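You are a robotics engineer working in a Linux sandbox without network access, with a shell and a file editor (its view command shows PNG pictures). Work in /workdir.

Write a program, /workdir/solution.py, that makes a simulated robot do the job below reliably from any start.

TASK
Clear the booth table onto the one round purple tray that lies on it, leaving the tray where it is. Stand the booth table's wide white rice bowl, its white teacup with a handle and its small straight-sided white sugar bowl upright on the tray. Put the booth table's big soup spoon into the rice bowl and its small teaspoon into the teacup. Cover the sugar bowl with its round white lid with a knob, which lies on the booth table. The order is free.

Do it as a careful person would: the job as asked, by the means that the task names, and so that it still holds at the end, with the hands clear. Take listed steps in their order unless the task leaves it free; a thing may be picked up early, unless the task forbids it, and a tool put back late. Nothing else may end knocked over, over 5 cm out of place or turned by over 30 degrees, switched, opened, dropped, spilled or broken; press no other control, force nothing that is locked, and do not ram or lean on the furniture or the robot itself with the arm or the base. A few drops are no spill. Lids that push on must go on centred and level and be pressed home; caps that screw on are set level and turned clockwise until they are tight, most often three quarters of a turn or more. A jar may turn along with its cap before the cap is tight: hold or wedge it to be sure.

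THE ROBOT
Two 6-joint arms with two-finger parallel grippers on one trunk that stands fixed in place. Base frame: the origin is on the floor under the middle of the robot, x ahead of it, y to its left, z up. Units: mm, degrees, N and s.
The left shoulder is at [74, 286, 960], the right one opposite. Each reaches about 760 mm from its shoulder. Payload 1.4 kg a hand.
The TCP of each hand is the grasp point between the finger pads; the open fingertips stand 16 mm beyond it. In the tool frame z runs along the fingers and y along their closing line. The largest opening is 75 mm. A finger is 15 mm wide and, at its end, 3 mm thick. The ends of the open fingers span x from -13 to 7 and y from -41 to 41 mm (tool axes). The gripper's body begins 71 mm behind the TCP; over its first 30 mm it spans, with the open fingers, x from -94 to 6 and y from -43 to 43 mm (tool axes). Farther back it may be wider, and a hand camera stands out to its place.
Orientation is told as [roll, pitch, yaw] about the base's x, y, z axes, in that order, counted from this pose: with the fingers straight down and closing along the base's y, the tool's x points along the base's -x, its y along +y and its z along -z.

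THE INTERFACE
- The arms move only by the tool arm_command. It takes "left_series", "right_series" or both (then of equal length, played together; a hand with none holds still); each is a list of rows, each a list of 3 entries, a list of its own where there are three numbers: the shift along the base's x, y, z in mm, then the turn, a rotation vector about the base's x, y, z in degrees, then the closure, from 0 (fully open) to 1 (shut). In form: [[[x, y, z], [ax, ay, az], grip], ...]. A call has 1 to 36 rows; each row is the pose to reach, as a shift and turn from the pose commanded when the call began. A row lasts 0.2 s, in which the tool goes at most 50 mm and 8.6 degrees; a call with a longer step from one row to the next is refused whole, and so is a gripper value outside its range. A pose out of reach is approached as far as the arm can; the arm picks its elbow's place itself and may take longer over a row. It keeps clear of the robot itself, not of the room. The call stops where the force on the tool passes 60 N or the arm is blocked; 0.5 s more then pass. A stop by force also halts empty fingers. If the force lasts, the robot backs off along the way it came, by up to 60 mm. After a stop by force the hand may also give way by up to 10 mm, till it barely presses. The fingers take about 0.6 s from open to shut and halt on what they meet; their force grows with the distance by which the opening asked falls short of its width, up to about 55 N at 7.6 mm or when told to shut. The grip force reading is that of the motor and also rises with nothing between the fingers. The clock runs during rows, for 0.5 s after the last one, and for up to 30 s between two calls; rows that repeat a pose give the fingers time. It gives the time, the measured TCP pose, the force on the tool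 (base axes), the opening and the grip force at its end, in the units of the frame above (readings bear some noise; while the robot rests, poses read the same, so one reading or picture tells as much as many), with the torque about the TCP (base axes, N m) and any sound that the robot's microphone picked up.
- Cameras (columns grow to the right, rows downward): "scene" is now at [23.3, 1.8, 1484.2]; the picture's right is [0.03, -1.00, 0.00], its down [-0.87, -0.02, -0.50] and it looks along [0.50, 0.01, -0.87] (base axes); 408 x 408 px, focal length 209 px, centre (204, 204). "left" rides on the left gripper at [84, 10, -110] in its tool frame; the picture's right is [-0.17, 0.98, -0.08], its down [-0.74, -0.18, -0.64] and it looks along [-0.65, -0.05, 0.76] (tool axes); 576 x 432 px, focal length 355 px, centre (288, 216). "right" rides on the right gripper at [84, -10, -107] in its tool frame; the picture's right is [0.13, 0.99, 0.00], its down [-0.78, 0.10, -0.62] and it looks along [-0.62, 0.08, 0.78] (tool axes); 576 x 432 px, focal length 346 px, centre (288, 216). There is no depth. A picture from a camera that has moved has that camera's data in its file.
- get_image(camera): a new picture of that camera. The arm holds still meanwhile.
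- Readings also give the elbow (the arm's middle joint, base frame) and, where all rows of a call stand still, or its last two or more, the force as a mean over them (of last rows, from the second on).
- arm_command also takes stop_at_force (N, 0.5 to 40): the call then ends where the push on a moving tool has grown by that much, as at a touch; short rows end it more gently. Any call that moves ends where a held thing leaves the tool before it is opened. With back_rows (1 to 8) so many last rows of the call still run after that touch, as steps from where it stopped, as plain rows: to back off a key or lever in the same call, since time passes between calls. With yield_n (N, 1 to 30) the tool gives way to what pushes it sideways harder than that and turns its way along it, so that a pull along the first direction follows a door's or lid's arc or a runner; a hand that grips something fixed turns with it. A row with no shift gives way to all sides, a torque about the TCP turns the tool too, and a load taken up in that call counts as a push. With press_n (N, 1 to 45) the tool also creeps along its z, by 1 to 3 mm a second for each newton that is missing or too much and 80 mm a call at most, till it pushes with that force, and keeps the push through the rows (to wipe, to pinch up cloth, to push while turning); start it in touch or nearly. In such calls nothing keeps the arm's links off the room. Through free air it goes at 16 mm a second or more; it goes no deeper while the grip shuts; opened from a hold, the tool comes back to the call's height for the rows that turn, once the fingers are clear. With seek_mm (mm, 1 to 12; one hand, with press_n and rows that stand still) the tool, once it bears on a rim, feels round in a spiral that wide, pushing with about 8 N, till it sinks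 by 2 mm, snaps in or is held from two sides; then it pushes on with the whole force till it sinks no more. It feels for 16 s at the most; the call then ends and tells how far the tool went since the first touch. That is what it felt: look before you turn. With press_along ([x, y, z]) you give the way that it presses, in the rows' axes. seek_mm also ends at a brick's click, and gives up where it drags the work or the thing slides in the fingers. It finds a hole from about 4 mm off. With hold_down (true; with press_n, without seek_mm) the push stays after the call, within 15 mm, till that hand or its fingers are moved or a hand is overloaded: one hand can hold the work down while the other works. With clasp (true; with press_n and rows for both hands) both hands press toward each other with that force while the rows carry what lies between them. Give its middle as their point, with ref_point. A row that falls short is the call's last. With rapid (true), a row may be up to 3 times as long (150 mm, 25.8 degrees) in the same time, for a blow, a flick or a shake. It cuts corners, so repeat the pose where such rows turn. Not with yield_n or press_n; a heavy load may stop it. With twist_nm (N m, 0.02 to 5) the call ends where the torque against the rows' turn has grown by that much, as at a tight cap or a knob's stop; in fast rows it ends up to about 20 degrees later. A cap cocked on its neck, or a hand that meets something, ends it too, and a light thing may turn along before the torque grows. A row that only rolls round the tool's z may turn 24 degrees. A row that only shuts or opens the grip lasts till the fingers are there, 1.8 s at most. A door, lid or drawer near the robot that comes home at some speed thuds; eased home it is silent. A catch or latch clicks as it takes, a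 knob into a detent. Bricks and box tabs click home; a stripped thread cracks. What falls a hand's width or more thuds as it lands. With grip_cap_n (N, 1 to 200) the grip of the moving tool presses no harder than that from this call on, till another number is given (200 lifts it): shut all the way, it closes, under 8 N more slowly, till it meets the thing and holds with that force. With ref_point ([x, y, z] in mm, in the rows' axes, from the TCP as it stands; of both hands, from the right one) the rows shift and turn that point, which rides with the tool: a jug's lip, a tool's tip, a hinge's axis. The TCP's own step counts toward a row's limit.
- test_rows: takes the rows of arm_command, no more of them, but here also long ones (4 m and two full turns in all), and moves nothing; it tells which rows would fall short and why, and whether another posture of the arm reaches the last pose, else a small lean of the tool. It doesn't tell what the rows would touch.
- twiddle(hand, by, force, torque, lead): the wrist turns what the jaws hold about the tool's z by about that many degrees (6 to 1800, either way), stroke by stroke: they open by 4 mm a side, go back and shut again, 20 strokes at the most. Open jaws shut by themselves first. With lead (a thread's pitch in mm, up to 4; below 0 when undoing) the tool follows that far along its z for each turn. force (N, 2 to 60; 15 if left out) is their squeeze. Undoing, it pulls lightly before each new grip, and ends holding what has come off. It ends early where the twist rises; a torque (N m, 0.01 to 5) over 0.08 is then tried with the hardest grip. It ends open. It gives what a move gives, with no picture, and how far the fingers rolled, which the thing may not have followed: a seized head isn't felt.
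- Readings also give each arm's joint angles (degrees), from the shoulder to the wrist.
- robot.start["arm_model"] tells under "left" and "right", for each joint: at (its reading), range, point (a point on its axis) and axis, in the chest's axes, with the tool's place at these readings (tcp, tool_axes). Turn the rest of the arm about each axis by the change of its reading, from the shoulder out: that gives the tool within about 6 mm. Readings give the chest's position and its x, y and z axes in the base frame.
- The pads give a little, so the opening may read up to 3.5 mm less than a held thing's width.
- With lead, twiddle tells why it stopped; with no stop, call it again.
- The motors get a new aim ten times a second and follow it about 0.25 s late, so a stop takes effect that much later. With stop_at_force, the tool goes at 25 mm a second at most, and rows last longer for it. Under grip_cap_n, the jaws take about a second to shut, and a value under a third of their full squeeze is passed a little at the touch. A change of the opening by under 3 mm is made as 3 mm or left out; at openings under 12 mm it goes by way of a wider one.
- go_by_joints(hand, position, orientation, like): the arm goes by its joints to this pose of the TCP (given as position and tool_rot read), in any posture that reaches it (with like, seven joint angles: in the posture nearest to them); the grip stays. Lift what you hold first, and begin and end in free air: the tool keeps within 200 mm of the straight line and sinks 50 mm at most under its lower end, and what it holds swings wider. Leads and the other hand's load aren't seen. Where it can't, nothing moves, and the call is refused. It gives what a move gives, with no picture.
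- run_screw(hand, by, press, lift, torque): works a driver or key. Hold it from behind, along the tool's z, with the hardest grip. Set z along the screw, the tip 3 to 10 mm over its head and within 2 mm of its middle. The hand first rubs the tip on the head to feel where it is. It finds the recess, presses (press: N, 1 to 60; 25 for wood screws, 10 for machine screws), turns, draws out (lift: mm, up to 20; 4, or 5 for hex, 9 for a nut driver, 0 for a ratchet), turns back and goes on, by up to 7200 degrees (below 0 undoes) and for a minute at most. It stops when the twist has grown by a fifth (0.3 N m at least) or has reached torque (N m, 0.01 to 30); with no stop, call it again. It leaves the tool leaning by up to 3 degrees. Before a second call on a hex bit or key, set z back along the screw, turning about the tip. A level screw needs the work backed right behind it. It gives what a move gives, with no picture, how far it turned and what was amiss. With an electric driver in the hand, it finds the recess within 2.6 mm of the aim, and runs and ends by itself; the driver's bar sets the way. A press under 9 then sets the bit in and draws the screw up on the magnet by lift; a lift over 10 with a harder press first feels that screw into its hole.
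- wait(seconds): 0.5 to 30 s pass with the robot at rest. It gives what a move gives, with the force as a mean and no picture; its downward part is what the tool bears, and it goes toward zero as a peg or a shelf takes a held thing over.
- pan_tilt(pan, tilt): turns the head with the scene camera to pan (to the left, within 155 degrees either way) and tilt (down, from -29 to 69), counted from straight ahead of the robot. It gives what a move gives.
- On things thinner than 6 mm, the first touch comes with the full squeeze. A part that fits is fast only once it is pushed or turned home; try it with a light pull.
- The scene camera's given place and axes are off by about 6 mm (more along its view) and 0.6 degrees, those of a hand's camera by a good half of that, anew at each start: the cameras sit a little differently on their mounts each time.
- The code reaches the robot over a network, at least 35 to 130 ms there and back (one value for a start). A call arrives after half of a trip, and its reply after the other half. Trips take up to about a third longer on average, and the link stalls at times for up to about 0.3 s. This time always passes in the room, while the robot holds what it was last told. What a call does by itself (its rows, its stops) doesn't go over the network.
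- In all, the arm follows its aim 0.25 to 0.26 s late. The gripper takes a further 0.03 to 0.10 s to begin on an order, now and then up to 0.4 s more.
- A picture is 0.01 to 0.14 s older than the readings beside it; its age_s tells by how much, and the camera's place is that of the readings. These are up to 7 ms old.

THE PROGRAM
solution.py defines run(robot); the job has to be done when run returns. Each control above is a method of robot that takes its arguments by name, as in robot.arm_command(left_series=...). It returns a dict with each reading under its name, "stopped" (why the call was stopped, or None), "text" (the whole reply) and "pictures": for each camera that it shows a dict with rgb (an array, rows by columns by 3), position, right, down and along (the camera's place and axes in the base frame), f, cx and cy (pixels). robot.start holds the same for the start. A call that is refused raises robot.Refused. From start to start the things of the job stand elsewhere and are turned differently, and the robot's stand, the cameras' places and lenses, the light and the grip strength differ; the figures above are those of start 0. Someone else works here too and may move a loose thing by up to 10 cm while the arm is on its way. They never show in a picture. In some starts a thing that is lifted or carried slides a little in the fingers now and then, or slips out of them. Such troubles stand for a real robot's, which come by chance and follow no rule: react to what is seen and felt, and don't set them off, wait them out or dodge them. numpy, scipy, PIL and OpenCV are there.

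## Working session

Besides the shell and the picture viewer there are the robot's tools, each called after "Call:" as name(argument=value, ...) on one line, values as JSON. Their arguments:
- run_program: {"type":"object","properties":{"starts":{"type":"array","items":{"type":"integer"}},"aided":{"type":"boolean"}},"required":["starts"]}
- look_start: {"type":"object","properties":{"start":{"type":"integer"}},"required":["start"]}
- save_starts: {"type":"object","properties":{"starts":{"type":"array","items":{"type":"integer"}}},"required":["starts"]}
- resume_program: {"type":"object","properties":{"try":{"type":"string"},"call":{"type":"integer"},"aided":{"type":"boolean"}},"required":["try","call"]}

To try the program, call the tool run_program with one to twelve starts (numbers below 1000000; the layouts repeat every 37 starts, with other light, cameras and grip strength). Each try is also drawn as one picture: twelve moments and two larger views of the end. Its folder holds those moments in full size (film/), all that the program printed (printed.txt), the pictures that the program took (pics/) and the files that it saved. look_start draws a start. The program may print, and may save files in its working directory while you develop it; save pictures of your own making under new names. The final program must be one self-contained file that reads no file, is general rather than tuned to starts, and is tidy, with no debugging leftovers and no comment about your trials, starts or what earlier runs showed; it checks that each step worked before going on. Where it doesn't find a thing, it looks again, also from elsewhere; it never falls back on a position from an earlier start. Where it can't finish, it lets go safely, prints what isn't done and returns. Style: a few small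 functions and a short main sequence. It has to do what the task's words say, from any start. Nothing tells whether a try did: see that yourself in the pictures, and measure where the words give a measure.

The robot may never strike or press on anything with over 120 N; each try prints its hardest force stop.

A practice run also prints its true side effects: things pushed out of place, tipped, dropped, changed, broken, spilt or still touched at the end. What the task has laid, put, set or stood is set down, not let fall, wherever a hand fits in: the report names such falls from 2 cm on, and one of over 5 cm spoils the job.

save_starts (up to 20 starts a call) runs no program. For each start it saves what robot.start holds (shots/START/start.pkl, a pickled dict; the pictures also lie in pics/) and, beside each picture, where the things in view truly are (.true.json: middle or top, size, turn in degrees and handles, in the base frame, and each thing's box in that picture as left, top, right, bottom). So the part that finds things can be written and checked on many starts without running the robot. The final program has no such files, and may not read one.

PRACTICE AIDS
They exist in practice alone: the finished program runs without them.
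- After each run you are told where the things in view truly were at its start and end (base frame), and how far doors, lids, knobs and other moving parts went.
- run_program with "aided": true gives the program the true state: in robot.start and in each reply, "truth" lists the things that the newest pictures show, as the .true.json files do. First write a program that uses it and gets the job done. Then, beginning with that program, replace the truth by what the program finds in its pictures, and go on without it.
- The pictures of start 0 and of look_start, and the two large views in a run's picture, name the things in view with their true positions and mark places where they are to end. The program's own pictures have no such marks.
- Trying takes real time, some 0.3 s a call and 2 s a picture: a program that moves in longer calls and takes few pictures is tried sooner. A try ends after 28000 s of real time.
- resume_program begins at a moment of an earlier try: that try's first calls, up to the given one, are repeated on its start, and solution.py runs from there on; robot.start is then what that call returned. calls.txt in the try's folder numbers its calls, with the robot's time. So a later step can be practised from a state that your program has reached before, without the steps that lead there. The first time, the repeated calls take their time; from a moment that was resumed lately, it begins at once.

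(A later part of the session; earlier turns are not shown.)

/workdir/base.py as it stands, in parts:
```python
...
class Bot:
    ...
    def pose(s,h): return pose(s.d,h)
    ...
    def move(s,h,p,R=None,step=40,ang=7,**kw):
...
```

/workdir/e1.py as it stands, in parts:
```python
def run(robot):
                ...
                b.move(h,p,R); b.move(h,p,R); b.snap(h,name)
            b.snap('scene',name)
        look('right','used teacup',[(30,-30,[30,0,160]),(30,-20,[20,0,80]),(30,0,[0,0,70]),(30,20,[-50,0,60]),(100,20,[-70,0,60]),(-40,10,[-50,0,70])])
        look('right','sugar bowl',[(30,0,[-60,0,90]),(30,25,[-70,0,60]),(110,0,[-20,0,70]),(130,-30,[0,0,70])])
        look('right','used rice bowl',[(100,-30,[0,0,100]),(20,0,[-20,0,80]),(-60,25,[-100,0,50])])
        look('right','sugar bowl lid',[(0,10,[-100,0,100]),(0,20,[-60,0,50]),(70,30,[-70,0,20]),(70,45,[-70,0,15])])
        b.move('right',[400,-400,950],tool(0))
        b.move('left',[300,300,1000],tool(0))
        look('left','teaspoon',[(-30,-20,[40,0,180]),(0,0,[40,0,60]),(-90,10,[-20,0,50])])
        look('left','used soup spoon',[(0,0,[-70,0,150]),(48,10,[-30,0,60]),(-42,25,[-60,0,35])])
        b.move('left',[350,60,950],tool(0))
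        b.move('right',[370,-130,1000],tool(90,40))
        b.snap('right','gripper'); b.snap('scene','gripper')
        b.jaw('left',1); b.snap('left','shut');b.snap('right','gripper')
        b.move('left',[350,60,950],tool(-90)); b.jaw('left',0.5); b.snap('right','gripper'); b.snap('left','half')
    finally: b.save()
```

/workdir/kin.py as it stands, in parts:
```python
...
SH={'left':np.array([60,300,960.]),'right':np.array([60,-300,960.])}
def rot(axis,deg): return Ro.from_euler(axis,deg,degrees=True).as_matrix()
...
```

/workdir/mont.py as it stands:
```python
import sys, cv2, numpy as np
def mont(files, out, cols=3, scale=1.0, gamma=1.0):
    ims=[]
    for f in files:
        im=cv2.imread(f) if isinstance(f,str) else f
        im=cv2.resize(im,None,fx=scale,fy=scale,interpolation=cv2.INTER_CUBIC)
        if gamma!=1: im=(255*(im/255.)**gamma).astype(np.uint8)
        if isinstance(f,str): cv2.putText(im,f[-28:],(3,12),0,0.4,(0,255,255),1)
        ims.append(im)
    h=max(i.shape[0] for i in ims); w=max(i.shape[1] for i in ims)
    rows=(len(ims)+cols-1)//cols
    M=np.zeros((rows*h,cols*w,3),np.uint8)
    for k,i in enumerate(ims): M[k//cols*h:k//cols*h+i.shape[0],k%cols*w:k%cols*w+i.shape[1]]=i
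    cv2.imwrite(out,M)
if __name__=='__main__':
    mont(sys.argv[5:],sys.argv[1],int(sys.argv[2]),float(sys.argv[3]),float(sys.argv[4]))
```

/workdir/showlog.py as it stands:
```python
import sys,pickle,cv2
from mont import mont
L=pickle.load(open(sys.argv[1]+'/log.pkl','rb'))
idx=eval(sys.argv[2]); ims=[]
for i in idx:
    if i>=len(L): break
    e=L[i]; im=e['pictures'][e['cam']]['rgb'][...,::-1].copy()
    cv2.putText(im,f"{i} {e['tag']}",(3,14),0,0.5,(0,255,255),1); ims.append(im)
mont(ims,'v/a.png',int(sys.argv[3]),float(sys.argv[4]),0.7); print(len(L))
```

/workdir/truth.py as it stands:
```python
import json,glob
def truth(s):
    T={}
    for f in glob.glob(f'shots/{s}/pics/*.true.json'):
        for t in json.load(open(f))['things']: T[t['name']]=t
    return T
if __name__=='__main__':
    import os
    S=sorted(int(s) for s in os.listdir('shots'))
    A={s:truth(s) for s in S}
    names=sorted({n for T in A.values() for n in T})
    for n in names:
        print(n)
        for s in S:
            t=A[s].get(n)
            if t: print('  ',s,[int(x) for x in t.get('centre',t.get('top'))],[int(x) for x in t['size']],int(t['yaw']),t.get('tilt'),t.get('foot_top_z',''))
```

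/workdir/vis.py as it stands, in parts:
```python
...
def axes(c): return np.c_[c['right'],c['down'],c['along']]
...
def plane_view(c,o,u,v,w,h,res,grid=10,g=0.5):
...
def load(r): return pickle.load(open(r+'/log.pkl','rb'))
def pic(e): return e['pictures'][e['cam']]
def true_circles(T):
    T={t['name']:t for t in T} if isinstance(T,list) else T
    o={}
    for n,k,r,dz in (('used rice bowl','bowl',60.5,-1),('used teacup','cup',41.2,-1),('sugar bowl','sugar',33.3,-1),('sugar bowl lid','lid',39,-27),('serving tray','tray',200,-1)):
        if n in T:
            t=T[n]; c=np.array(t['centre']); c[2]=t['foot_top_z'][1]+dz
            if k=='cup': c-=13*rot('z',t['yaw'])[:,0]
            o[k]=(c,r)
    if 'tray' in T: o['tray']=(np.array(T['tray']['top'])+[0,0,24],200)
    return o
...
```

```bash
cd /workdir; head -46 runs/006_start0/printed.txt | cut -c1-520; python3 showlog.py runs/006_start0 "range(7)" 4 0.85
```

```text
left to [ 300  300 1000] err [-0.4 -2.3 -1.3] [-0.   0.1  0.3] F [-0.2, -0.5, -0.2] t 2.0
left to [300 400 850] err [5.1 2.4 3.3] [ 0.3 -0.6 -0.2] F [1.1, -1.8, 2.2] t 3.6
[200, 400, 770] [ 29.  11. 149.  20.   0. -29.] {'stopped': None, 'text': 'every row is in reach', 'every row is in reach': ''}
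[160, 400, 770] [ 35.   4. 157.  19.   0. -35.] {'stopped': None, 'text': "left hand would fall short: row 1 (row 1: the arm would meet the robot's body; short by 17.0 mm and 0.0 degrees; no clear posture reaches the last pose from here)", 'left hand would fall short': "row 1 (row 1: the arm would meet the robot's body; short by 17.0 mm and 0.0 degrees; no clear posture reaches the last pose from here)"}
[160, 400, 770] [ 55.   4. 157.  19.   0.  35.] {'stopped': None, 'text': "left hand would fall short: row 1 (row 1: the arm would meet the robot's body; short by 70.0 mm and 38.0 degrees; no clear posture reaches the last pose from here)", 'left hand would fall short': "row 1 (row 1: the arm would meet the robot's body; short by 70.0 mm and 38.0 degrees; no clear posture reaches the last pose from here)"}
[130, 400, 770] [ 64.   1. 160.  18.   0.  26.] {'stopped': None, 'text': "left hand would fall short: row 1 (row 1: the arm would meet the robot's body; short by 93.0 mm and 43.0 degrees; no clear posture reaches the last pose from here)", 'left hand would fall short': "row 1 (row 1: the arm would meet the robot's body; short by 93.0 mm and 43.0 degrees; no clear posture reaches the last pose from here)"}
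[200, 200, 770] [-46.  -9. 171.  -4.  21.  42.] {'stopped': None, 'text': "left hand would fall short: row 1 (row 1: the arm would meet the robot's body; short by 96.0 mm and 12.0 degrees; no clear posture reaches the last pose from here; it does with the tool turned by [0.0, 30.0, 0.0] degrees about the base axes)", 'left hand would fall short': "row 1 (row 1: the arm would meet the robot's body; short by 96.0 mm and 12.0 degrees; no clear posture reaches the last pose from here; it does with the tool turned by [0
[900, 200, 770] [-7. 87. 14. 50.  4.  6.] {'stopped': None, 'text': "left hand would fall short: row 1 (row 1: the arm can't take that pose from this posture; short by 302.0 mm and 14.0 degrees; no clear posture reaches the last pose from here)", 'left hand would fall short': "row 1 (row 1: the arm can't take that pose from this posture; short by 302.0 mm and 14.0 degrees; no clear posture reaches the last pose from here)"}
jaw 0.6 29.7 0.0
left to [330 420 800] err [-3.6 -1.3 -0.9] [-0.1  0.7 -0.8] F [-4.8, -3.3, 1.5] t 6.1
left to [330 420 785] err [3.5 2.1 2.1] [ 0.3 -0.8 -0.2] F [0.2, -0.8, 3.1] t 6.9
left shift [ 0.  0. -4.] [332.8, 423.0, 783.7] [0.2, -0.9, 10.0] F [0.3, -0.7, 3.9] [0.02, 0.04, -0.08]
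left shift [ 0.  0. -4.] [332.4, 422.3, 779.1] [0.2, -0.8, 10.1] F [0.1, -0.6, 2.1] [0.03, 0.07, -0.03]
left shift [ 0.  0. -4.] [332.5, 422.9, 775.3] [0.2, -0.8, 10.1] F [2.7, 0.0, 1.9] [0.02, 0.1, -0.01]
left shift [ 0.  0. -4.] [332.5, 422.8, 771.1] [0.2, -0.8, 10.2] F [0.9, -0.5, 2.7] [0.03, 0.05, -0.04]
left shift [ 0.  0. -4.] [331.9, 422.6, 767.2] [0.2, -0.8, 10.2] F [-0.2, -0.7, 2.4] [0.02, 0.04, -0.02]
left shift [ 0.  0. -4.] [332.1, 422.6, 765.4] [0.2, -0.8, 10.2] F [1.5, -0.5, 3.8] [0.0, -0.04, -0.05]
left shift [ 0.  0. -4.] [332.2, 422.7, 765.3] [0.2, -0.8, 10.2] F [0.8, -0.1, 6.3] [-0.07, 0.02, -0.01]
left shift [ 0.  0. -4.] [332.2, 422.5, 765.0] [0.2, -0.7, 10.2] F [-1.3, -0.7, 8.8] [-0.07, -0.06, -0.03]
left shift [ 0.  0. -4.] [332.1, 422.6, 764.8] [0.2, -0.7, 10.2] F [-3.4, -2.2, 13.9] [-0.17, 0.13, 0.02]
left shift [ 0.  0. 45.] [325.5, 418.6, 789.8] [-0.2, 0.7, 10.2] F [-0.6, -0.3, -4.2] [0.06, -0.05, -0.04]
STOP stopped in row 3 (left hand): the force on the tool changed by as much as was asked; the commanded pose now lies on the row's line, as far along as the tool got
left shift [  0.   0. -60.] [330.2, 420.7, 787.3] [0.1, -0.4, 10.2] F [1.2, 0.2, -0.4] [-0.03, 0.01, -0.01]
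16.4
left shift [0. 0. 0.] [328.9, 419.8, 787.3] [-0.1, -0.1, 10.3] F [-3.4, -1.5, 0.6] [-0.01, -0.04, 0.01]
left shift [ 0.  0. 40.] [327.2, 419.2, 824.2] [-0.2, 0.5, 10.3] F [0.2, 0.6, -3.4] [0.03, -0.07, -0.02]
left to [450 420 800] err [-1.2  3.   6.9] [ 0.4 -0.5  0.3] F [0.2, 0.5, 0.8] t 19.6
left to [450 420 785] err [3.7 1.2 2.2] [ 0.3 -0.7 -0.1] F [0.3, 0.7, 1.9] t 20.4
left shift [ 0.  0. -4.] [454.9, 421.1, 783.9] [0.2, -20.7, 9.8] F [-0.2, 0.5, 2.6] [0.02, 0.06, 0.04]
left shift [ 0.  0. -4.] [455.3, 421.4, 779.6] [0.2, -20.7, 9.8] F [0.4, 0.1, 1.8] [-0.02, 0.06, 0.01]
left shift [ 0.  0. -4.] [455.3, 421.2, 776.0] [0.2, -20.7, 9.8] F [-0.4, 0.5, 2.0] [0.0, 0.06, -0.02]
left shift [ 0.  0. -4.] [455.6, 421.3, 771.4] [0.2, -20.8, 9.8] F [-0.3, 0.7, 3.0] [0.01, 0.09, -0.01]
left shift [ 0.  0. -4.] [455.5, 421.3, 766.7] [0.2, -20.7, 9.8] F [-0.4, 0.2, 2.1] [-0.03, 0.06, 0.01]
left shift [ 0.  0. -4.] [455.5, 421.3, 766.3] [0.2, -20.7, 9.8] F [-1.6, 1.4, 4.3] [-0.02, 0.08, -0.01]
left shift [ 0.  0. -4.] [455.5, 421.4, 766.2] [0.2, -20.7, 9.8] F [-2.8, -0.6, 7.4] [-0.05, -0.07, -0.03]
left shift [ 0.  0. -4.] [455.4, 421.6, 765.8] [0.2, -20.7, 9.8] F [-3.2, -0.1, 8.5] [-0.08, -0.02, -0.04]
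left shift [ 0.  0. -4.] [455.4, 421.6, 765.6] [0.2, -20.7, 9.8] F [-4.1, -0.8, 11.7] [-0.14, 0.04, -0.06]
left shift [ 0.  0. 45.] [448.1, 418.6, 782.5] [-0.1, -18.9, 9.9] F [2.8, 1.3, -4.2] [0.08, -0.03, -0.04]
STOP stopped in row 3 (left hand): the force on the tool changed by as much as was asked; the commanded pose now lies on the row's line, as far along as the tool got
left shift [  0.   0. -60.] [449.3, 419.8, 782.7] [0.0, -19.3, 9.9] F [-0.4, 1.1, -0.6] [-0.02, 0.02, 0.04]
29.8
left shift [0. 0. 0.] [449.3, 419.8, 782.7] [0.0, -19.3, 9.9] F [0.1, 0.4, -0.5] [0.02, -0.02, -0.04]
left shift [ 0.  0. 40.] [445.3, 418.1, 815.9] [-0.1, -18.5, 9.9] F [0.3, 0.5, -3.1] [0.03, -0.09, -0.03]
left to [640 420 800] err [ 1.7  0.8 10.2] [ 0.1 -0.5 -0.2] F [-8.8, -1.6, 1.8] t 33.0
left to [640 420 785] err [3.2 1.8 4.4] [ 0.1 -0.8  0. ] F [-9.1, -1.9, 1.7] t 33.9
left shift [ 0.  0. -4.] [642.1, 421.2, 783.6] [-0.1, -45.4, 10.1] F [-2.5, -0.3, 1.5] [-0.04, 0.04, -0.05]
7
```

View /workdir/v/a.png

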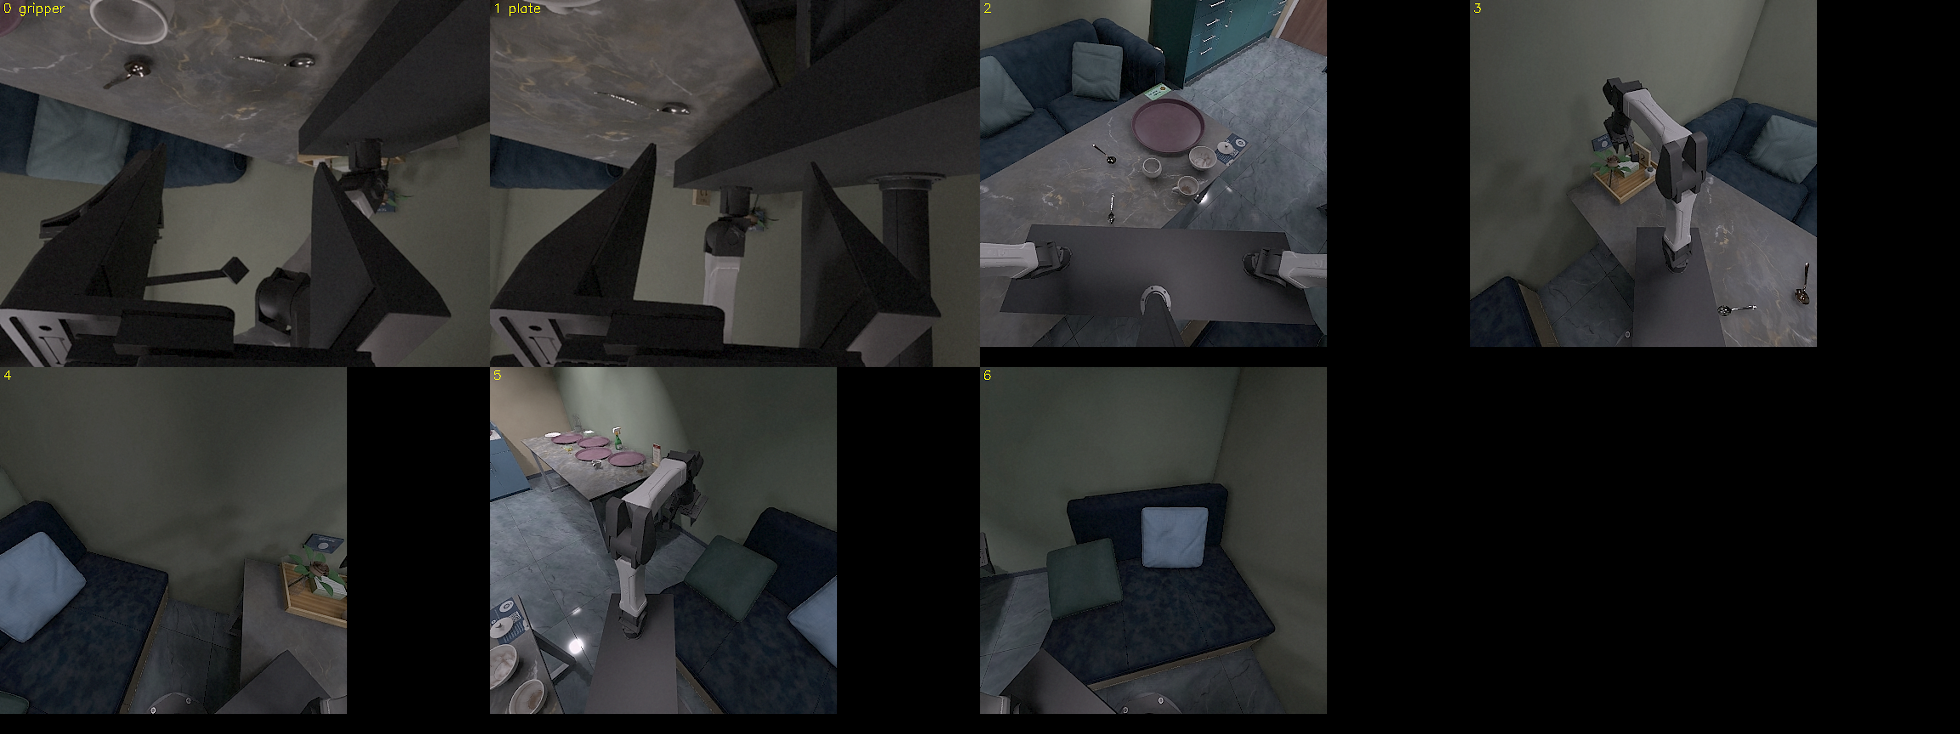

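```bash
cd /workdir; python3 - <<'E'
from vis import *; from mont import mont; from truth import truth
L=load('runs/006_start0'); ims=[]
X,Y=np.eye(3)[:2]
for i in (2,3): ims.append(plane_view(pic(L[i]),[200,200,749],-Y,-X,900,900,3,grid=100,g=0.7))
ims.append(plane_view(pic(L[2]),[0,0,893],-Y,-X,450,450,1.5,grid=50,g=0.7))
mont(ims,'v/a.png',3)
def hit(c,u,v,z):
    d=axes(c)@[(u-c['cx'])/c['f'],(v-c['cy'])/c['f'],1]; return c['position']+d*(z-c['position'][2])/d[2]
C=pic(L[3]); a=hit(C,(1569-1470)/.85,195/.85,749); print('table corner at wall',a)
t0=truth(0)['sugar bowl lid']; R0=rot('z',t0['yaw']); 
al=R0.T@(a-t0['centre']); nl=R0.T@rot('z',-42)[:,0]
for s in range(27):
    t=truth(s).get('sugar bowl lid')
    if t:
        R=rot('z',t['yaw']); w=R@al+t['centre']; n=R@nl
        print(s,'wall dir',round(np.degrees(np.arctan2(-n[1],-n[0]))),[int((SH[h]-w)@n) for h in SH],end=' | ')
E
```

```text
table corner at wall [-444.49704338  678.1251075   749.        ]
0 wall dir 138 [627, 1029] | 1 wall dir 134 [606, 1038] | 2 wall dir 134 [588, 1020] | 3 wall dir 143 [655, 1016] | 4 wall dir 141 [673, 1051] | 5 wall dir 137 [705, 1115] | 6 wall dir 138 [722, 1124] | 7 wall dir 133 [643, 1081] | 8 wall dir 145 [693, 1038] | 9 wall dir -170 [767, 662] | 10 wall dir 133 [684, 1123] | 11 wall dir 139 [674, 1067] | 12 wall dir 134 [608, 1040] | 13 wall dir 146 [739, 1075] | 14 wall dir 141 [645, 1023] | 16 wall dir 140 [651, 1037] | 17 wall dir 136 [675, 1092] | 18 wall dir 142 [693, 1062] | 19 wall dir 140 [626, 1011] | 20 wall dir 93 [359, 958] | 21 wall dir 139 [621, 1015] | 22 wall dir 141 [611, 989] | 23 wall dir 134 [610, 1041] | 24 wall dir 136 [589, 1006] | 25 wall dir 134 [618, 1050] | 26 wall dir 95 [526, 1124] | 
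```

View /workdir/v/a.png

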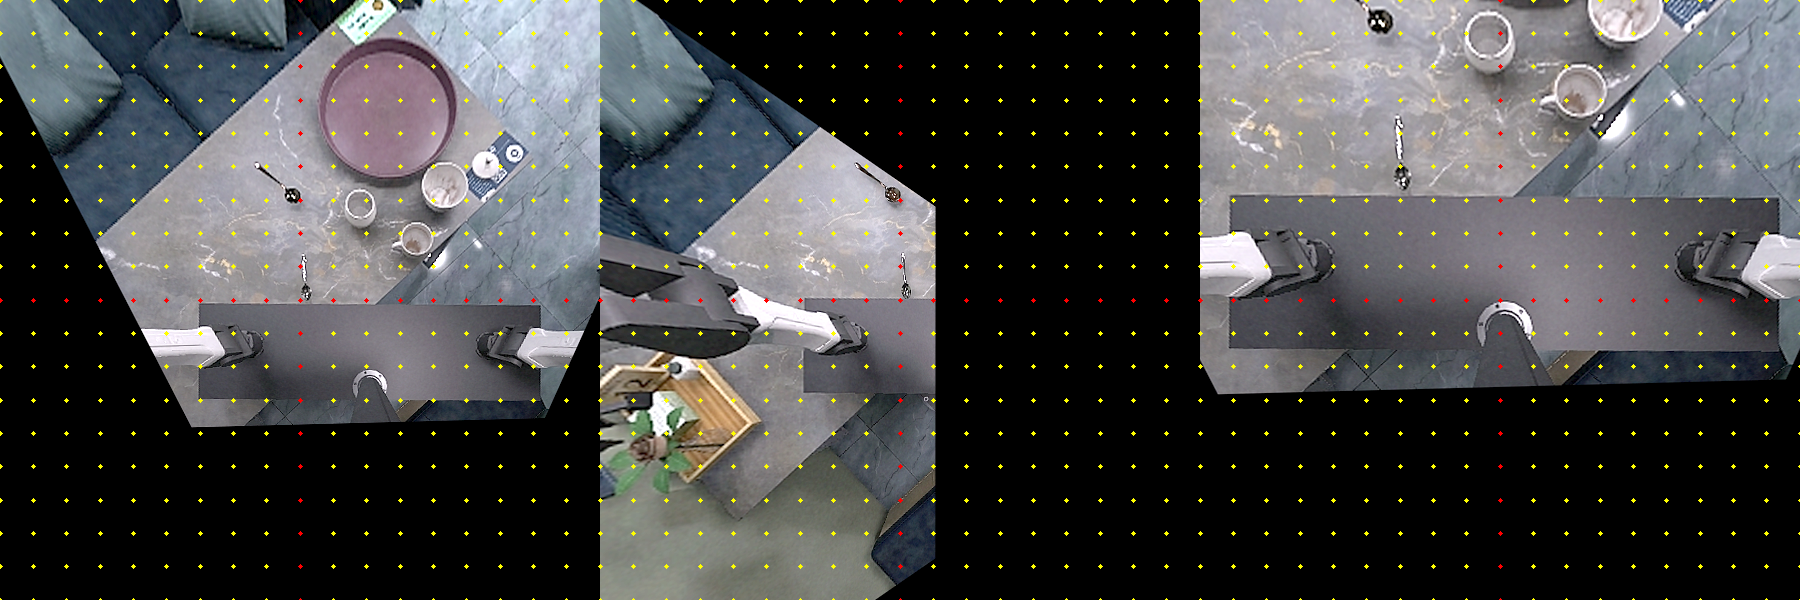

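```bash
cd /workdir; mkdir -p src; cat > src/a_head.py <<'E'
"""Clears the booth table onto its tray: three dishes, the sugar bowl's lid and two spoons.

Lengths are in mm, angles in degrees; poses are 4x4 matrices in the base frame.
"""
import itertools
from dataclasses import dataclass, field

import cv2
import numpy as np
from scipy import ndimage, optimize
from scipy.spatial.transform import Rotation

UP = np.array([0.0, 0.0, 1.0])
SHOULDERS = {"left": np.array([60.0, 300.0, 960.0]), "right": np.array([60.0, -300.0, 960.0])}
SHOULDER_OUT, UPPER_ARM, FOREARM, WRIST, ELBOW_BEND = 20.0, 264.0, 252.2, 74.0, 13.76
WRIST_IN_TOOL = np.array([-44.0, 0.0, -166.3])
JOINT_LOW = np.array([-145.0, -85.0, 27.0, -87.0, -85.0, -117.0])
JOINT_HIGH = np.array([145.0, 115.0, 168.0, 87.0, 85.0, 117.0])
PLATE_MIDDLE, PLATE_HALF = np.array([40.0, 0.0, 873.0]), np.array([120.0, 415.0, 24.0])
MAX_OPENING = 75.0


@dataclass(frozen=True)
class Round:
    """A round thing: the radius and height of its rim, its widest radius and its top."""
    rim: float
    height: float
    radius: float
    top: float
    flare: float = 0.0


@dataclass(frozen=True)
class Spoon:
    """A spoon lies along its x axis, head ahead; pitch and seat tell how it rests in its dish."""
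    length: float
    head: tuple
    grip_at: float
    pitch: float
    seat: tuple


SHAPES = {
    "tray": Round(200.0, 28.0, 202.0, 29.0),
    "rice bowl": Round(60.5, 59.0, 62.5, 60.0, flare=18.0),
    "teacup": Round(41.3, 60.5, 43.0, 62.0, flare=5.0),
    "sugar bowl": Round(36.7, 63.0, 44.5, 65.0),
    "lid": Round(39.0, 9.0, 39.0, 36.0),
    "teaspoon": Spoon(140.0, (23.0, 14.0), -30.0, 52.0, (2.0, 33.0)),
    "soup spoon": Spoon(177.0, (24.0, 22.0), -42.0, 35.0, (5.0, 28.0)),
}
DISHES = ("rice bowl", "teacup", "sugar bowl")
SPOONS = ("teaspoon", "soup spoon")
HOMES = {"lid": "sugar bowl", "teaspoon": "teacup", "soup spoon": "rice bowl"}
TRAY_FLOOR, TRAY_USABLE = 4.0, 126.0
LID_SEAT, KNOB_HEIGHT = 58.0, 31.0


class Failed(Exception):
    """A step did not work."""


@dataclass
class World:
    """What is known of the table: its height, each thing's pose, and the bare places on it."""
    table: float
    poses: dict = field(default_factory=dict)
    bare: np.ndarray = None


# ---------------------------------------------------------------- geometry

def frame(xyz=(0.0, 0.0, 0.0), order="Z", *angles):
    """Poses from places and intrinsic Euler angles; the arguments broadcast."""
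    xyz = np.asarray(xyz, float)
    *angles, _ = np.broadcast_arrays(*(angles or (0.0,)), xyz[..., 0])
    turn = Rotation.from_euler(order, np.stack(angles, -1).reshape(-1, len(order)), degrees=True)
    out = np.zeros(angles[0].shape + (4, 4))
    out[..., :3, :3] = turn.as_matrix().reshape(angles[0].shape + (3, 3))
    out[..., :3, 3], out[..., 3, 3] = xyz, 1.0
    return out


def tool(xyz, yaw, side, lean):
    """Tool poses: lean points the fingers away from the camera's side, side along their closing line."""
    return frame(xyz, "ZXY", yaw, side, 180.0 - np.asarray(lean))


def tool_angles(pose):
    yaw, side, pitch = Rotation.from_matrix(pose[:3, :3]).as_euler("ZXY", degrees=True)
    return np.array([yaw, side, wrap(180.0 - pitch)])


def wrap(angle):
    return (angle + 180.0) % 360.0 - 180.0


def heading(vector):
    return np.degrees(np.arctan2(vector[..., 1], vector[..., 0]))


def level_vector(angle):
    angle = np.radians(angle)
    return np.stack([np.cos(angle), np.sin(angle), np.zeros_like(angle)], -1)


def norm(vector):
    return np.linalg.norm(vector, axis=-1)


def place(pose):
    return pose[..., :3, 3]


def apart(a, b):
    """The level distance between two poses."""
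    return norm(a[..., :2, 3] - b[..., :2, 3])


def shifted(pose, shift):
    out = np.array(pose)
    out[..., :3, 3] += shift
    return out


def carried(pose, points):
    """Points given in a pose's own axes, in the base frame."""
    return points @ np.swapaxes(pose[..., :3, :3], -1, -2) + pose[..., None, :3, 3]


def turn_between(a, b):
    return Rotation.from_matrix(b[..., :3, :3] @ np.swapaxes(a[..., :3, :3], -1, -2)).as_rotvec(degrees=True)


def stepped(pose, shift, turn):
    out = shifted(pose, shift)
    out[:3, :3] = Rotation.from_rotvec(turn, degrees=True).as_matrix() @ pose[:3, :3]
    return out


def combinations(*ranges):
    return [grid.ravel().astype(float) for grid in np.meshgrid(*ranges, indexing="ij")]


def joints_of(hand, pose):
    """The joint angles for tool poses; beyond reach the elbow comes out straight."""
    x, y, z = (pose[..., :3, k] for k in range(3))
    wrist = place(pose) + pose[..., :3, :3] @ WRIST_IN_TOOL - SHOULDERS[hand]
    out = level_vector(heading(wrist))
    pitch = np.arctan2((z * out).sum(-1), z[..., 2]) % (2 * np.pi)
    swing = np.arcsin(np.clip((z * np.cross(UP, out)).sum(-1), -1, 1))
    back = np.cos(pitch)[..., None] * out - np.sin(pitch)[..., None] * UP
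    roll = np.arctan2((back * y).sum(-1), (back * x).sum(-1))
    far = norm(wrist[..., :2]) - SHOULDER_OUT - WRIST * np.sin(pitch)
    high = wrist[..., 2] - WRIST * np.cos(pitch)
    bend = np.arccos(np.clip((far ** 2 + high ** 2 - UPPER_ARM ** 2 - FOREARM ** 2) / (2 * UPPER_ARM * FOREARM), -1, 1))
    shoulder = np.arctan2(far, high) - np.arctan2(FOREARM * np.sin(bend), UPPER_ARM + FOREARM * np.cos(bend))
    elbow = bend + np.radians(ELBOW_BEND)
    return np.degrees(np.stack([np.radians(heading(wrist)), shoulder, elbow, pitch - shoulder - elbow, swing, roll], -1))


def pose_of(hand, joints):
    """The tool poses for joint angles."""
    base, shoulder, elbow, wrist, swing, roll = np.moveaxis(joints, -1, 0)
    return (frame(SHOULDERS[hand], "Z", base) @ frame((SHOULDER_OUT, 0, 0), "Y", shoulder)
            @ frame(UPPER_ARM * UP, "Y", elbow - ELBOW_BEND) @ frame(FOREARM * UP, "Y", wrist + ELBOW_BEND)
            @ frame(WRIST * UP, "XZ", -swing, -roll) @ frame(-WRIST_IN_TOOL))


def within_reach(hand, pose):
    """The same poses, given way where a joint would pass its limit."""
    return pose_of(hand, np.clip(joints_of(hand, pose), JOINT_LOW, JOINT_HIGH))

E
cat > src/b_plan.py <<'E'

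# ---------------------------------------------------------------- planning

def hand_balls(opening):
    """Balls (x, y, z, radius in tool axes) that cover the hand; the first four are the fingers' ends."""
    fingers = [(-3, 2, 8, 8), (-6, 4, -8, 11), (-4, 9, -32, 14), (-24, 7, -32, 13), (-4, 13, -56, 17), (-40, 10, -56, 16)]
    balls = [(x, side * (opening / 2 + y), z, r) for x, y, z, r in fingers for side in (-1, 1)]
    balls += [(x, y, -82, 20) for x in (-76, -12) for y in (-28, 0, 28)]
    return np.array(balls + [(-44, 0, -125, 38), (-44, 0, -175, 42), (20, 0, -120, 12), (55, 0, -118, 14), (90, 0, -116, 24)], float)


def thing_balls(name):
    """Balls (x, y, z, radius in its own axes) that cover a thing."""
    shape = SHAPES[name]
    if name in SPOONS:
        return np.array([(x * shape.length, 0, 9, 8) for x in np.linspace(-0.46, 0.4, 7)])
    ring = (shape.radius - 12) * level_vector(np.arange(0, 360, 30.0)) + (shape.top - 12) * UP
    foot = 18 * level_vector(np.arange(0, 360, 90.0)) + 12 * UP
    handle = [(57, 0, 45), (50, 0, 30)] if name == "teacup" else np.empty((0, 3))
    if name == "lid":
        ring[:, 2] = 12
    return np.pad(np.vstack([ring, foot, handle]), ((0, 0), (0, 1)), constant_values=12)


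def gap_to(name, pose, points):
    """The distances of points from a thing."""
    local, shape = (points - place(pose)) @ pose[:3, :3], SHAPES[name]
    if name in SPOONS:
        local[..., 0] -= np.clip(local[..., 0], -shape.length / 2, shape.length / 2)
        return norm(local - 6 * UP) - 12
    out, over = norm(local[..., :2]) - shape.radius, local[..., 2] - shape.top
    if name == "tray":
        out = np.abs(out + 7) - 7
    gap = np.hypot(np.maximum(out, 0), np.maximum(over, 0)) + np.minimum(np.maximum(out, over), 0)
    return np.minimum(gap, norm(local - (52, 0, 41)) - 18) if name == "teacup" else gap


def clearance(world, pose, balls, skip=(), table=True):
    """The least gap between balls that ride on each pose and the things, the table and the robot's plate."""
    points = carried(pose, balls[:, :3])
    gap = norm(np.maximum(np.abs(points - PLATE_MIDDLE) - PLATE_HALF, 0)) - 5
    if table:
        gap = np.minimum(gap, points[..., 2] - world.table + 8)
    for name, where in world.poses.items():
        if name not in skip:
            gap = np.minimum(gap, gap_to(name, where, points))
    return (gap - balls[:, 3]).min(-1)


def crowding(gap, least=6.0, ample=24.0):
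    return np.where(gap < least, np.inf, 2.0 * (np.maximum(ample - gap, 0) / (ample - least)) ** 2)


def strain(hand, pose):
    """How near to the joints' limits tool poses are; infinite beyond them."""
    joints = joints_of(hand, pose)
    room = np.minimum(joints - JOINT_LOW, JOINT_HIGH - joints)
    return np.where(room.min(-1) < 0, np.inf, (np.maximum(1 - room / (10, 10, 25, 8, 20, 10), 0) ** 2).sum(-1))


def hand_cost(world, hand, name, poses):
    """The cost of tool poses in which a hand takes or leaves the named thing."""
    cost = strain(hand, poses) + 0.3 * strain(hand, shifted(poses, 30 * UP))
    fit = np.isfinite(cost)
    balls = hand_balls(36.0)
    cost[fit] += crowding(np.minimum(clearance(world, poses[fit], balls[4:], (name,)),
                                     clearance(world, poses[fit], balls[:4], (name, HOMES.get(name)), table=False)))
    return cost


def holds_of(name):
    """The ways to hold a thing, as tool poses in its own axes, and their costs."""
    shape = SHAPES[name]
    if name in SPOONS:
        yaw, lean = combinations((0, 180), range(-20, 41, 10))
        return tool((shape.grip_at, 0, 16), yaw, 0, lean), (lean / 35) ** 2
    if name == "lid":
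        yaw, lean = combinations(range(0, 360, 15), range(-30, 56, 5))
        return tool(KNOB_HEIGHT * UP, yaw, 0, lean) @ frame((3, 0, -8)), (lean / 40) ** 2
    around, flip, lean = combinations(range(0, 360, 15), (-1, 1), (-25, -12, 0, 10, 20, 28, 35, 42, 48))
    point = (shape.rim - 6 * np.tan(np.radians(shape.flare))) * level_vector(around) + (shape.top - 6) * UP
    by_handle = (name == "teacup") & (np.abs(wrap(around)) < 60)
    return tool(point, around + 90 * flip, flip * shape.flare, lean) @ frame((4, 0, 0)), np.where(by_handle, np.inf, (lean / 40) ** 2)


def load_cost(world, name, poses):
    """The cost of leaving a thing in these poses, by how close it comes to others."""
    gap = clearance(world, poses, thing_balls(name), (name, HOMES.get(name)), table=False)
    return 0.3 * crowding(gap, 3.0, 15.0)


def seats_in(name, dish):
    """The poses in which a lid or spoon may be left on or in the dish with this pose, and their costs."""
    if name == "lid":
        yaw = np.arange(0, 360, 15.0)
        return frame(place(dish) + LID_SEAT * UP, "Z", yaw), np.zeros(len(yaw))
    shape = SHAPES[name]
    yaw, steeper, roll = combinations(range(0, 360, 15), (0, 10), range(-60, 61, 15))
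    head = place(dish) + shape.seat[0] * level_vector(yaw) + shape.seat[1] * UP
    poses = frame(head, "ZYX", yaw, shape.pitch + steeper, roll) @ frame((shape.head[0] - shape.length / 2, 0, -6))
    return poses, (roll / 35) ** 2 + steeper / 20


def standing(points, step=15):
    """Upright poses at these points, turned every way."""
    return frame(np.reshape(points, (-1, 1, 3)), "Z", np.arange(0, 360.0, step)).reshape(-1, 4, 4)


def pair_costs(world, hand, name, poses):
    """The costs of each hold (columns) on the thing in each of these poses (rows)."""
    holds, cost = holds_of(name)
    return hand_cost(world, hand, name, poses[:, None] @ holds) + cost / 2


@dataclass
class Move:
    """One hand takes a thing with a hold and leaves it in the goal pose."""
    cost: float
    name: str
    hand: str
    hold: np.ndarray
    goal: np.ndarray
    final: bool


RELAY_COST = 3.0


def plan_move(world, name, goals, goal_costs):
    """The best move to one of the goals, or else to a bare place from which a hand can take it there."""
    holds, moves, take, leave = holds_of(name)[0], [], {}, {}
    goal_costs = goal_costs + load_cost(world, name, goals)
    for hand in SHOULDERS:
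        take[hand] = pair_costs(world, hand, name, world.poses[name][None])[0]
        leave[hand] = pair_costs(world, hand, name, goals) + goal_costs[:, None]
        total = take[hand] + leave[hand]
        goal, hold = np.unravel_index(total.argmin(), total.shape)
        moves.append(Move(total.min(), name, hand, holds[hold], goals[goal], True))
    if min(move.cost for move in moves) > RELAY_COST + min(cost.min() for cost in leave.values()) and len(world.bare):
        stops = standing(world.bare, 30 if name in SPOONS else 90)
        there = {hand: pair_costs(world, hand, name, stops) for hand in SHOULDERS}
        onward = np.min([(there[hand] + leave[hand].min(0)).min(1) for hand in SHOULDERS], 0)
        onward = 1.5 * onward + crowding(clearance(world, stops, thing_balls(name), (name,), table=False), 20.0, 60.0)
        for hand in SHOULDERS:
            total = 0.5 * (take[hand] + there[hand]) + onward[:, None]
            stop, hold = np.unravel_index(total.argmin(), total.shape)
            moves.append(Move(total.min() + RELAY_COST, name, hand, holds[hold], stops[stop], False))
    return min(moves, key=lambda move: move.cost)


def slot_costs(world, dish, slots):
    """How hard it is to stand a dish at each slot and to bring its lid or spoon there."""
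    bare, total = World(world.table, {"tray": world.poses["tray"]}), 0.0
    extra = next(name for name, home in HOMES.items() if home == dish)
    seats, seat_costs = seats_in(extra, np.eye(4))
    every = len(seats) if extra == "lid" else 2
    for name, goals, costs in ((dish, np.eye(4)[None], np.zeros(1)), (extra, seats[::every], seat_costs[::every])):
        poses, options = (frame(slots)[:, None] @ goals).reshape(-1, 4, 4), []
        for hand in SHOULDERS:
            take = pair_costs(bare, hand, name, world.poses[name][None])[0] if name in world.poses else np.zeros(1)
            take = np.minimum(take if name in SPOONS else take.min(), RELAY_COST)
            leave = (pair_costs(bare, hand, name, poses) + take).min(1)
            options.append((leave.reshape(len(slots), -1) + costs).min(1))
        total = total + np.min(options, 0) * (2.0 if name == "lid" else 1.0)
    return total


def tray_slots(world):
    """The places on the half of the tray that faces the robot."""
    middle = place(world.poses["tray"])
    angle, out = combinations(np.arange(-110, 111, 10), (TRAY_USABLE, 100, 70, 35))
    return middle + out[:, None] * level_vector(heading(-middle) + angle) + TRAY_FLOOR * UP


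def share_tray(world, dishes):
    """A slot for each of the dishes, clear of the others and easy to reach."""
    slots = tray_slots(world)
    options = {dish: slots if dish in dishes else place(world.poses[dish])[None] for dish in DISHES}
    index = dict(zip(DISHES, np.ix_(*(range(len(options[dish])) for dish in DISHES))))
    total = sum(slot_costs(world, dish, slots)[index[dish]] for dish in dishes)
    for a, b in itertools.combinations(DISHES, 2):
        if a in dishes or b in dishes:
            gap = norm(options[a][index[a]] - options[b][index[b]]) - SHAPES[a].radius - SHAPES[b].radius
            total = total + crowding(gap, 14.0, 45.0)
    if not np.isfinite(total.min()):
        raise Failed("no room within reach on the tray")
    best = np.unravel_index(total.argmin(), total.shape)
    return {dish: options[dish][k] for dish, k in zip(DISHES, best) if dish in dishes}


def plan_dish(world, dishes):
    """The next move of a dish toward the tray; the one that will stand between the others goes first."""
    slots = share_tray(world, dishes)
    middle = np.mean([slots.get(dish, place(world.poses[dish])) for dish in DISHES], 0)
    moves = [plan_move(world, dish, standing(slot), 0.0) for dish, slot in slots.items()]
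    return min(moves, key=lambda move: move.cost + norm(slots[move.name] - middle) / 20)


def arc(hand, start, end, height):
    """Poses from start to end that swing round the shoulder at this height at least, without tipping the hand."""
    def terms(pose):
        offset = place(pose) - SHOULDERS[hand]
        yaw, side, lean = tool_angles(pose)
        return np.array([heading(offset), norm(offset[:2]), pose[2, 3], wrap(yaw - heading(offset)), side, lean])

    corners = np.array([terms(start), terms(start), terms(end), terms(end)])
    corners[1:3, 2] = np.maximum(corners[1:3, 2], height)
    way = np.vstack([np.linspace(corners[k], corners[k + 1], count) for k, count in enumerate((8, 48, 8))])
    points = SHOULDERS[hand] * (1, 1, 0) + way[:, 1:2] * level_vector(way[:, 0]) + way[:, 2:3] * UP
    return within_reach(hand, tool(points, way[:, 0] + way[:, 3], way[:, 4], way[:, 5]))


def plan_path(world, hand, start, end, balls, skip=()):
    """The lowest arc on which the hand and its load keep clear of everything."""
    best, best_gap = None, -np.inf
    for height in np.arange(min(start[2, 3], end[2, 3]), 1101.0, 10.0):
        path = arc(hand, start, end, height)
        gaps = clearance(world, path, balls, skip)
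        ends = min(gaps[:8].min() - min(gaps[0], 20), gaps[-8:].min() - min(gaps[-1], 20)) + 28
        gap = min(gaps[8:-8].min(), ends)
        if gap > best_gap + 1:
            best, best_gap = path, gap
        if gap > 22:
            break
    if best_gap < 3:
        raise Failed("no clear way for the %s hand" % hand)
    return best

E
cat > simplan.py <<'E'
import sys,time,json
exec(open('src/a_head.py').read()+open('src/b_plan.py').read())
from truth import truth
NAMES={'used rice bowl':'rice bowl','used teacup':'teacup','sugar bowl':'sugar bowl','sugar bowl lid':'lid','used soup spoon':'soup spoon','teaspoon':'teaspoon','tray':'tray','serving tray':'tray'}
def world_of(T):
    z=min(t['foot_top_z'][0] for n,t in T.items() if n in NAMES and 'foot_top_z' in t); w=World(z)
    for n,t in T.items():
        if n in NAMES:
            c=np.array(t.get('centre',t.get('top'))); c[2]=z
            if 'cup' in n: c-=13*level_vector(t['yaw'])
            w.poses[NAMES[n]]=frame(c,'Z',t['yaw'])
    return w
def bare(w):
    L=w.poses['lid']@frame((0,0,0),'Z',-85)
    x,y=combinations(range(-800,0,50),range(0,560,50)); P=carried(L,np.c_[x,y,0*x]); w.bare=P[P[:,0]>270]
def desc(h,T): 
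    a=tool_angles(T); o=place(T)-SHOULDERS[h]
    return 'r%d yaw%d side%d lean%d el%d'%(norm(o[:2]),wrap(a[0]-heading(o)),a[1],a[2],joints_of(h,T)[2])
def sim(w,verbose=True):
    todo=list(DISHES)+list(HOMES); worst=0; relays=0
    for it in range(14):
        if not todo: break
        d=[n for n in todo if n in DISHES]
        m=plan_dish(w,d) if d else plan_move(w,todo[0],*seats_in(todo[0],w.poses[HOMES[todo[0]]]))
        if verbose or m.cost>5: print('   %-10s %-5s %5.1f %s | %s | %s | %d'%(m.name,m.hand,m.cost,'' if m.final else 'RELAY',desc(m.hand,w.poses[m.name]@m.hold),desc(m.hand,m.goal@m.hold),apart(m.goal,w.poses['tray'])))
        worst=max(worst,m.cost)
        if not np.isfinite(m.cost): break
        w.poses[m.name]=m.goal
        if m.final: todo.remove(m.name)
        else: relays+=1
    return worst,relays,todo
if __name__=='__main__':
    T=tool([400,100,800],30,10,20); print(np.abs(pose_of('left',joints_of('left',T))-T).max(),tool_angles(T))
    for s in eval(sys.argv[1]):
        T={}
        for k in (s,s+37,s+74): T.update(truth(k))
        if s==15: T['sugar bowl lid']={'centre':[259,-746,769],'yaw':-2}
        if s==19: T['teaspoon']={'centre':[560,200,769],'yaw':-2}
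        w=world_of(T); bare(w); t=time.time()
        try: print(s,sim(w,len(sys.argv)>2),'%.1fs'%(time.time()-t))
        except Failed as e: print(s,e)
E
python3 simplan.py "[0,9,25]" v;  python3 simplan.py "range(27)"
```

```text
2.2737367544323206e-13 [30. 10. 20.]
   teacup     right   0.6  | r347 yaw19 side5 lean28 el128 | r581 yaw-34 side5 lean28 el46 | 126
   rice bowl  left    0.8  | r629 yaw-37 side18 lean34 el50 | r625 yaw-51 side18 lean35 el49 | 125
   sugar bowl right   1.3  | r516 yaw24 side0 lean42 el97 | r639 yaw-8 side0 lean42 el45 | 125
   lid        right   1.3  | r529 yaw17 side0 lean45 el99 | r641 yaw3 side0 lean45 el50 | 125
   teaspoon   left    1.0  | r257 yaw30 side0 lean0 el128 | r693 yaw2 side0 lean62 el53 | 106
   soup spoon left    1.7  | r511 yaw47 side0 lean10 el47 | r698 yaw38 side-20 lean59 el43 | 143
0 (np.float64(1.7078267556653763), 0, []) 2.9s
   teacup     left    0.1  | r368 yaw99 side-4 lean10 el111 | r495 yaw37 side-4 lean10 el60 | 125
   sugar bowl left    0.2  | r274 yaw45 side0 lean-12 el112 | r524 yaw-108 side0 lean-12 el50 | 126
   rice bowl  left    0.2  | r515 yaw95 side-18 lean0 el82 | r596 yaw110 side-18 lean0 el44 | 125
   lid        left    3.5  | r694 yaw7 side0 lean55 el38 | r554 yaw-62 side0 lean55 el60 | 126
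   teaspoon   left    0.0  | r318 yaw54 side0 lean0 el114 | r538 yaw-112 side0 lean-52 el61 | 108
   soup spoon left    0.9  | r305 yaw10 side0 lean10 el124 | r665 yaw53 side-24 lean48 el46 | 81
9 (np.float64(3.491620789975929), 0, []) 4.5s
   teacup     right   1.7  | r573 yaw-26 side-4 lean35 el57 | r622 yaw22 side-4 lean35 el36 | 126
   rice bowl  left    1.8  | r610 yaw-67 side18 lean48 el56 | r678 yaw-33 side18 lean48 el40 | 126
   sugar bowl right   1.5  | r440 yaw0 side0 lean48 el129 | r660 yaw-7 side0 lean48 el46 | 126
   lid        right   1.6  | r540 yaw58 side0 lean50 el73 | r660 yaw4 side0 lean50 el48 | 126
   teaspoon   right   1.8  | r528 yaw-25 side0 lean20 el59 | r640 yaw-122 side17 lean-35 el45 | 132
   soup spoon left    3.7  | r404 yaw-27 side0 lean20 el107 | r679 yaw-118 side45 lean-34 el59 | 167
25 (np.float64(3.66344781546355), 0, []) 2.6s
2.2737367544323206e-13 [30. 10. 20.]
0 (np.float64(1.7078267556653763), 0, []) 2.7s
   teaspoon   left    inf  | r276 yaw70 side0 lean-20 el117 | r809 yaw95 side-32 lean-88 el13 | 138
1 (np.float64(inf), 0, ['teaspoon', 'soup spoon']) 4.4s
2 (np.float64(3.4353106846543398), 0, []) 2.6s
   teaspoon   left    inf  | r206 yaw51 side0 lean-20 el127 | r630 yaw69 side-32 lean-88 el13 | 134
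3 (np.float64(inf), 0, ['teaspoon', 'soup spoon']) 3.3s
4 (np.float64(4.5404621035246), 1, []) 2.9s
5 (np.float64(1.6645721777889424), 0, []) 4.1s
   teaspoon   left    inf  | r168 yaw44 side0 lean-20 el135 | r668 yaw92 side-32 lean-88 el13 | 143
6 (np.float64(inf), 0, ['teaspoon', 'soup spoon']) 4.5s
   teaspoon   left    inf  | r272 yaw92 side0 lean-20 el129 | r796 yaw94 side-32 lean-88 el13 | 133
7 (np.float64(inf), 0, ['teaspoon', 'soup spoon']) 4.2s
8 (np.float64(1.1007307684282186), 0, []) 3.0s
9 (np.float64(3.491620789975929), 0, []) 4.5s
   teaspoon   left    inf  | r140 yaw37 side0 lean-20 el140 | r714 yaw92 side-32 lean-88 el13 | 144
10 (np.float64(inf), 0, ['teaspoon', 'soup spoon']) 4.2s
11 (np.float64(1.1262007207558546), 0, []) 2.7s
12 (np.float64(3.3144091404312586), 1, []) 4.1s
   teaspoon   left    inf  | r136 yaw-27 side0 lean-20 el140 | r646 yaw84 side-32 lean-88 el13 | 140
13 (np.float64(inf), 0, ['teaspoon', 'soup spoon']) 4.3s
14 (np.float64(1.327442737062809), 0, []) 2.7s
15 (np.float64(2.108811009500088), 0, []) 4.1s
16 (np.float64(3.8392182699416466), 1, []) 3.4s
17 (np.float64(0.8587602686812654), 0, []) 4.1s
   teaspoon   left    inf  | r148 yaw0 side0 lean-20 el135 | r540 yaw74 side-32 lean-88 el13 | 155
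18 (np.float64(inf), 0, ['teaspoon', 'soup spoon']) 2.9s
   soup spoon left    5.5 RELAY | r283 yaw68 side0 lean0 el126 | r373 yaw-9 side0 lean0 el92 | 495
19 (np.float64(5.541249094687766), 1, []) 4.0s
20 (np.float64(0.08237441739781767), 0, []) 4.6s
21 (np.float64(3.9421702546715798), 0, []) 3.2s
22 (np.float64(3.370453810171128), 1, []) 3.9s
23 (np.float64(2.073210372853909), 0, []) 3.6s
   soup spoon left    6.7 RELAY | r535 yaw50 side0 lean20 el48 | r324 yaw100 side0 lean20 el117 | 509
24 (np.float64(6.670632528367735), 1, []) 3.7s
25 (np.float64(3.66344781546355), 0, []) 2.6s
   soup spoon left    inf  | r830 yaw126 side0 lean-20 el13 | r870 yaw103 side-45 lean-74 el13 | 126
26 (np.float64(inf), 0, ['soup spoon']) 4.6s
```

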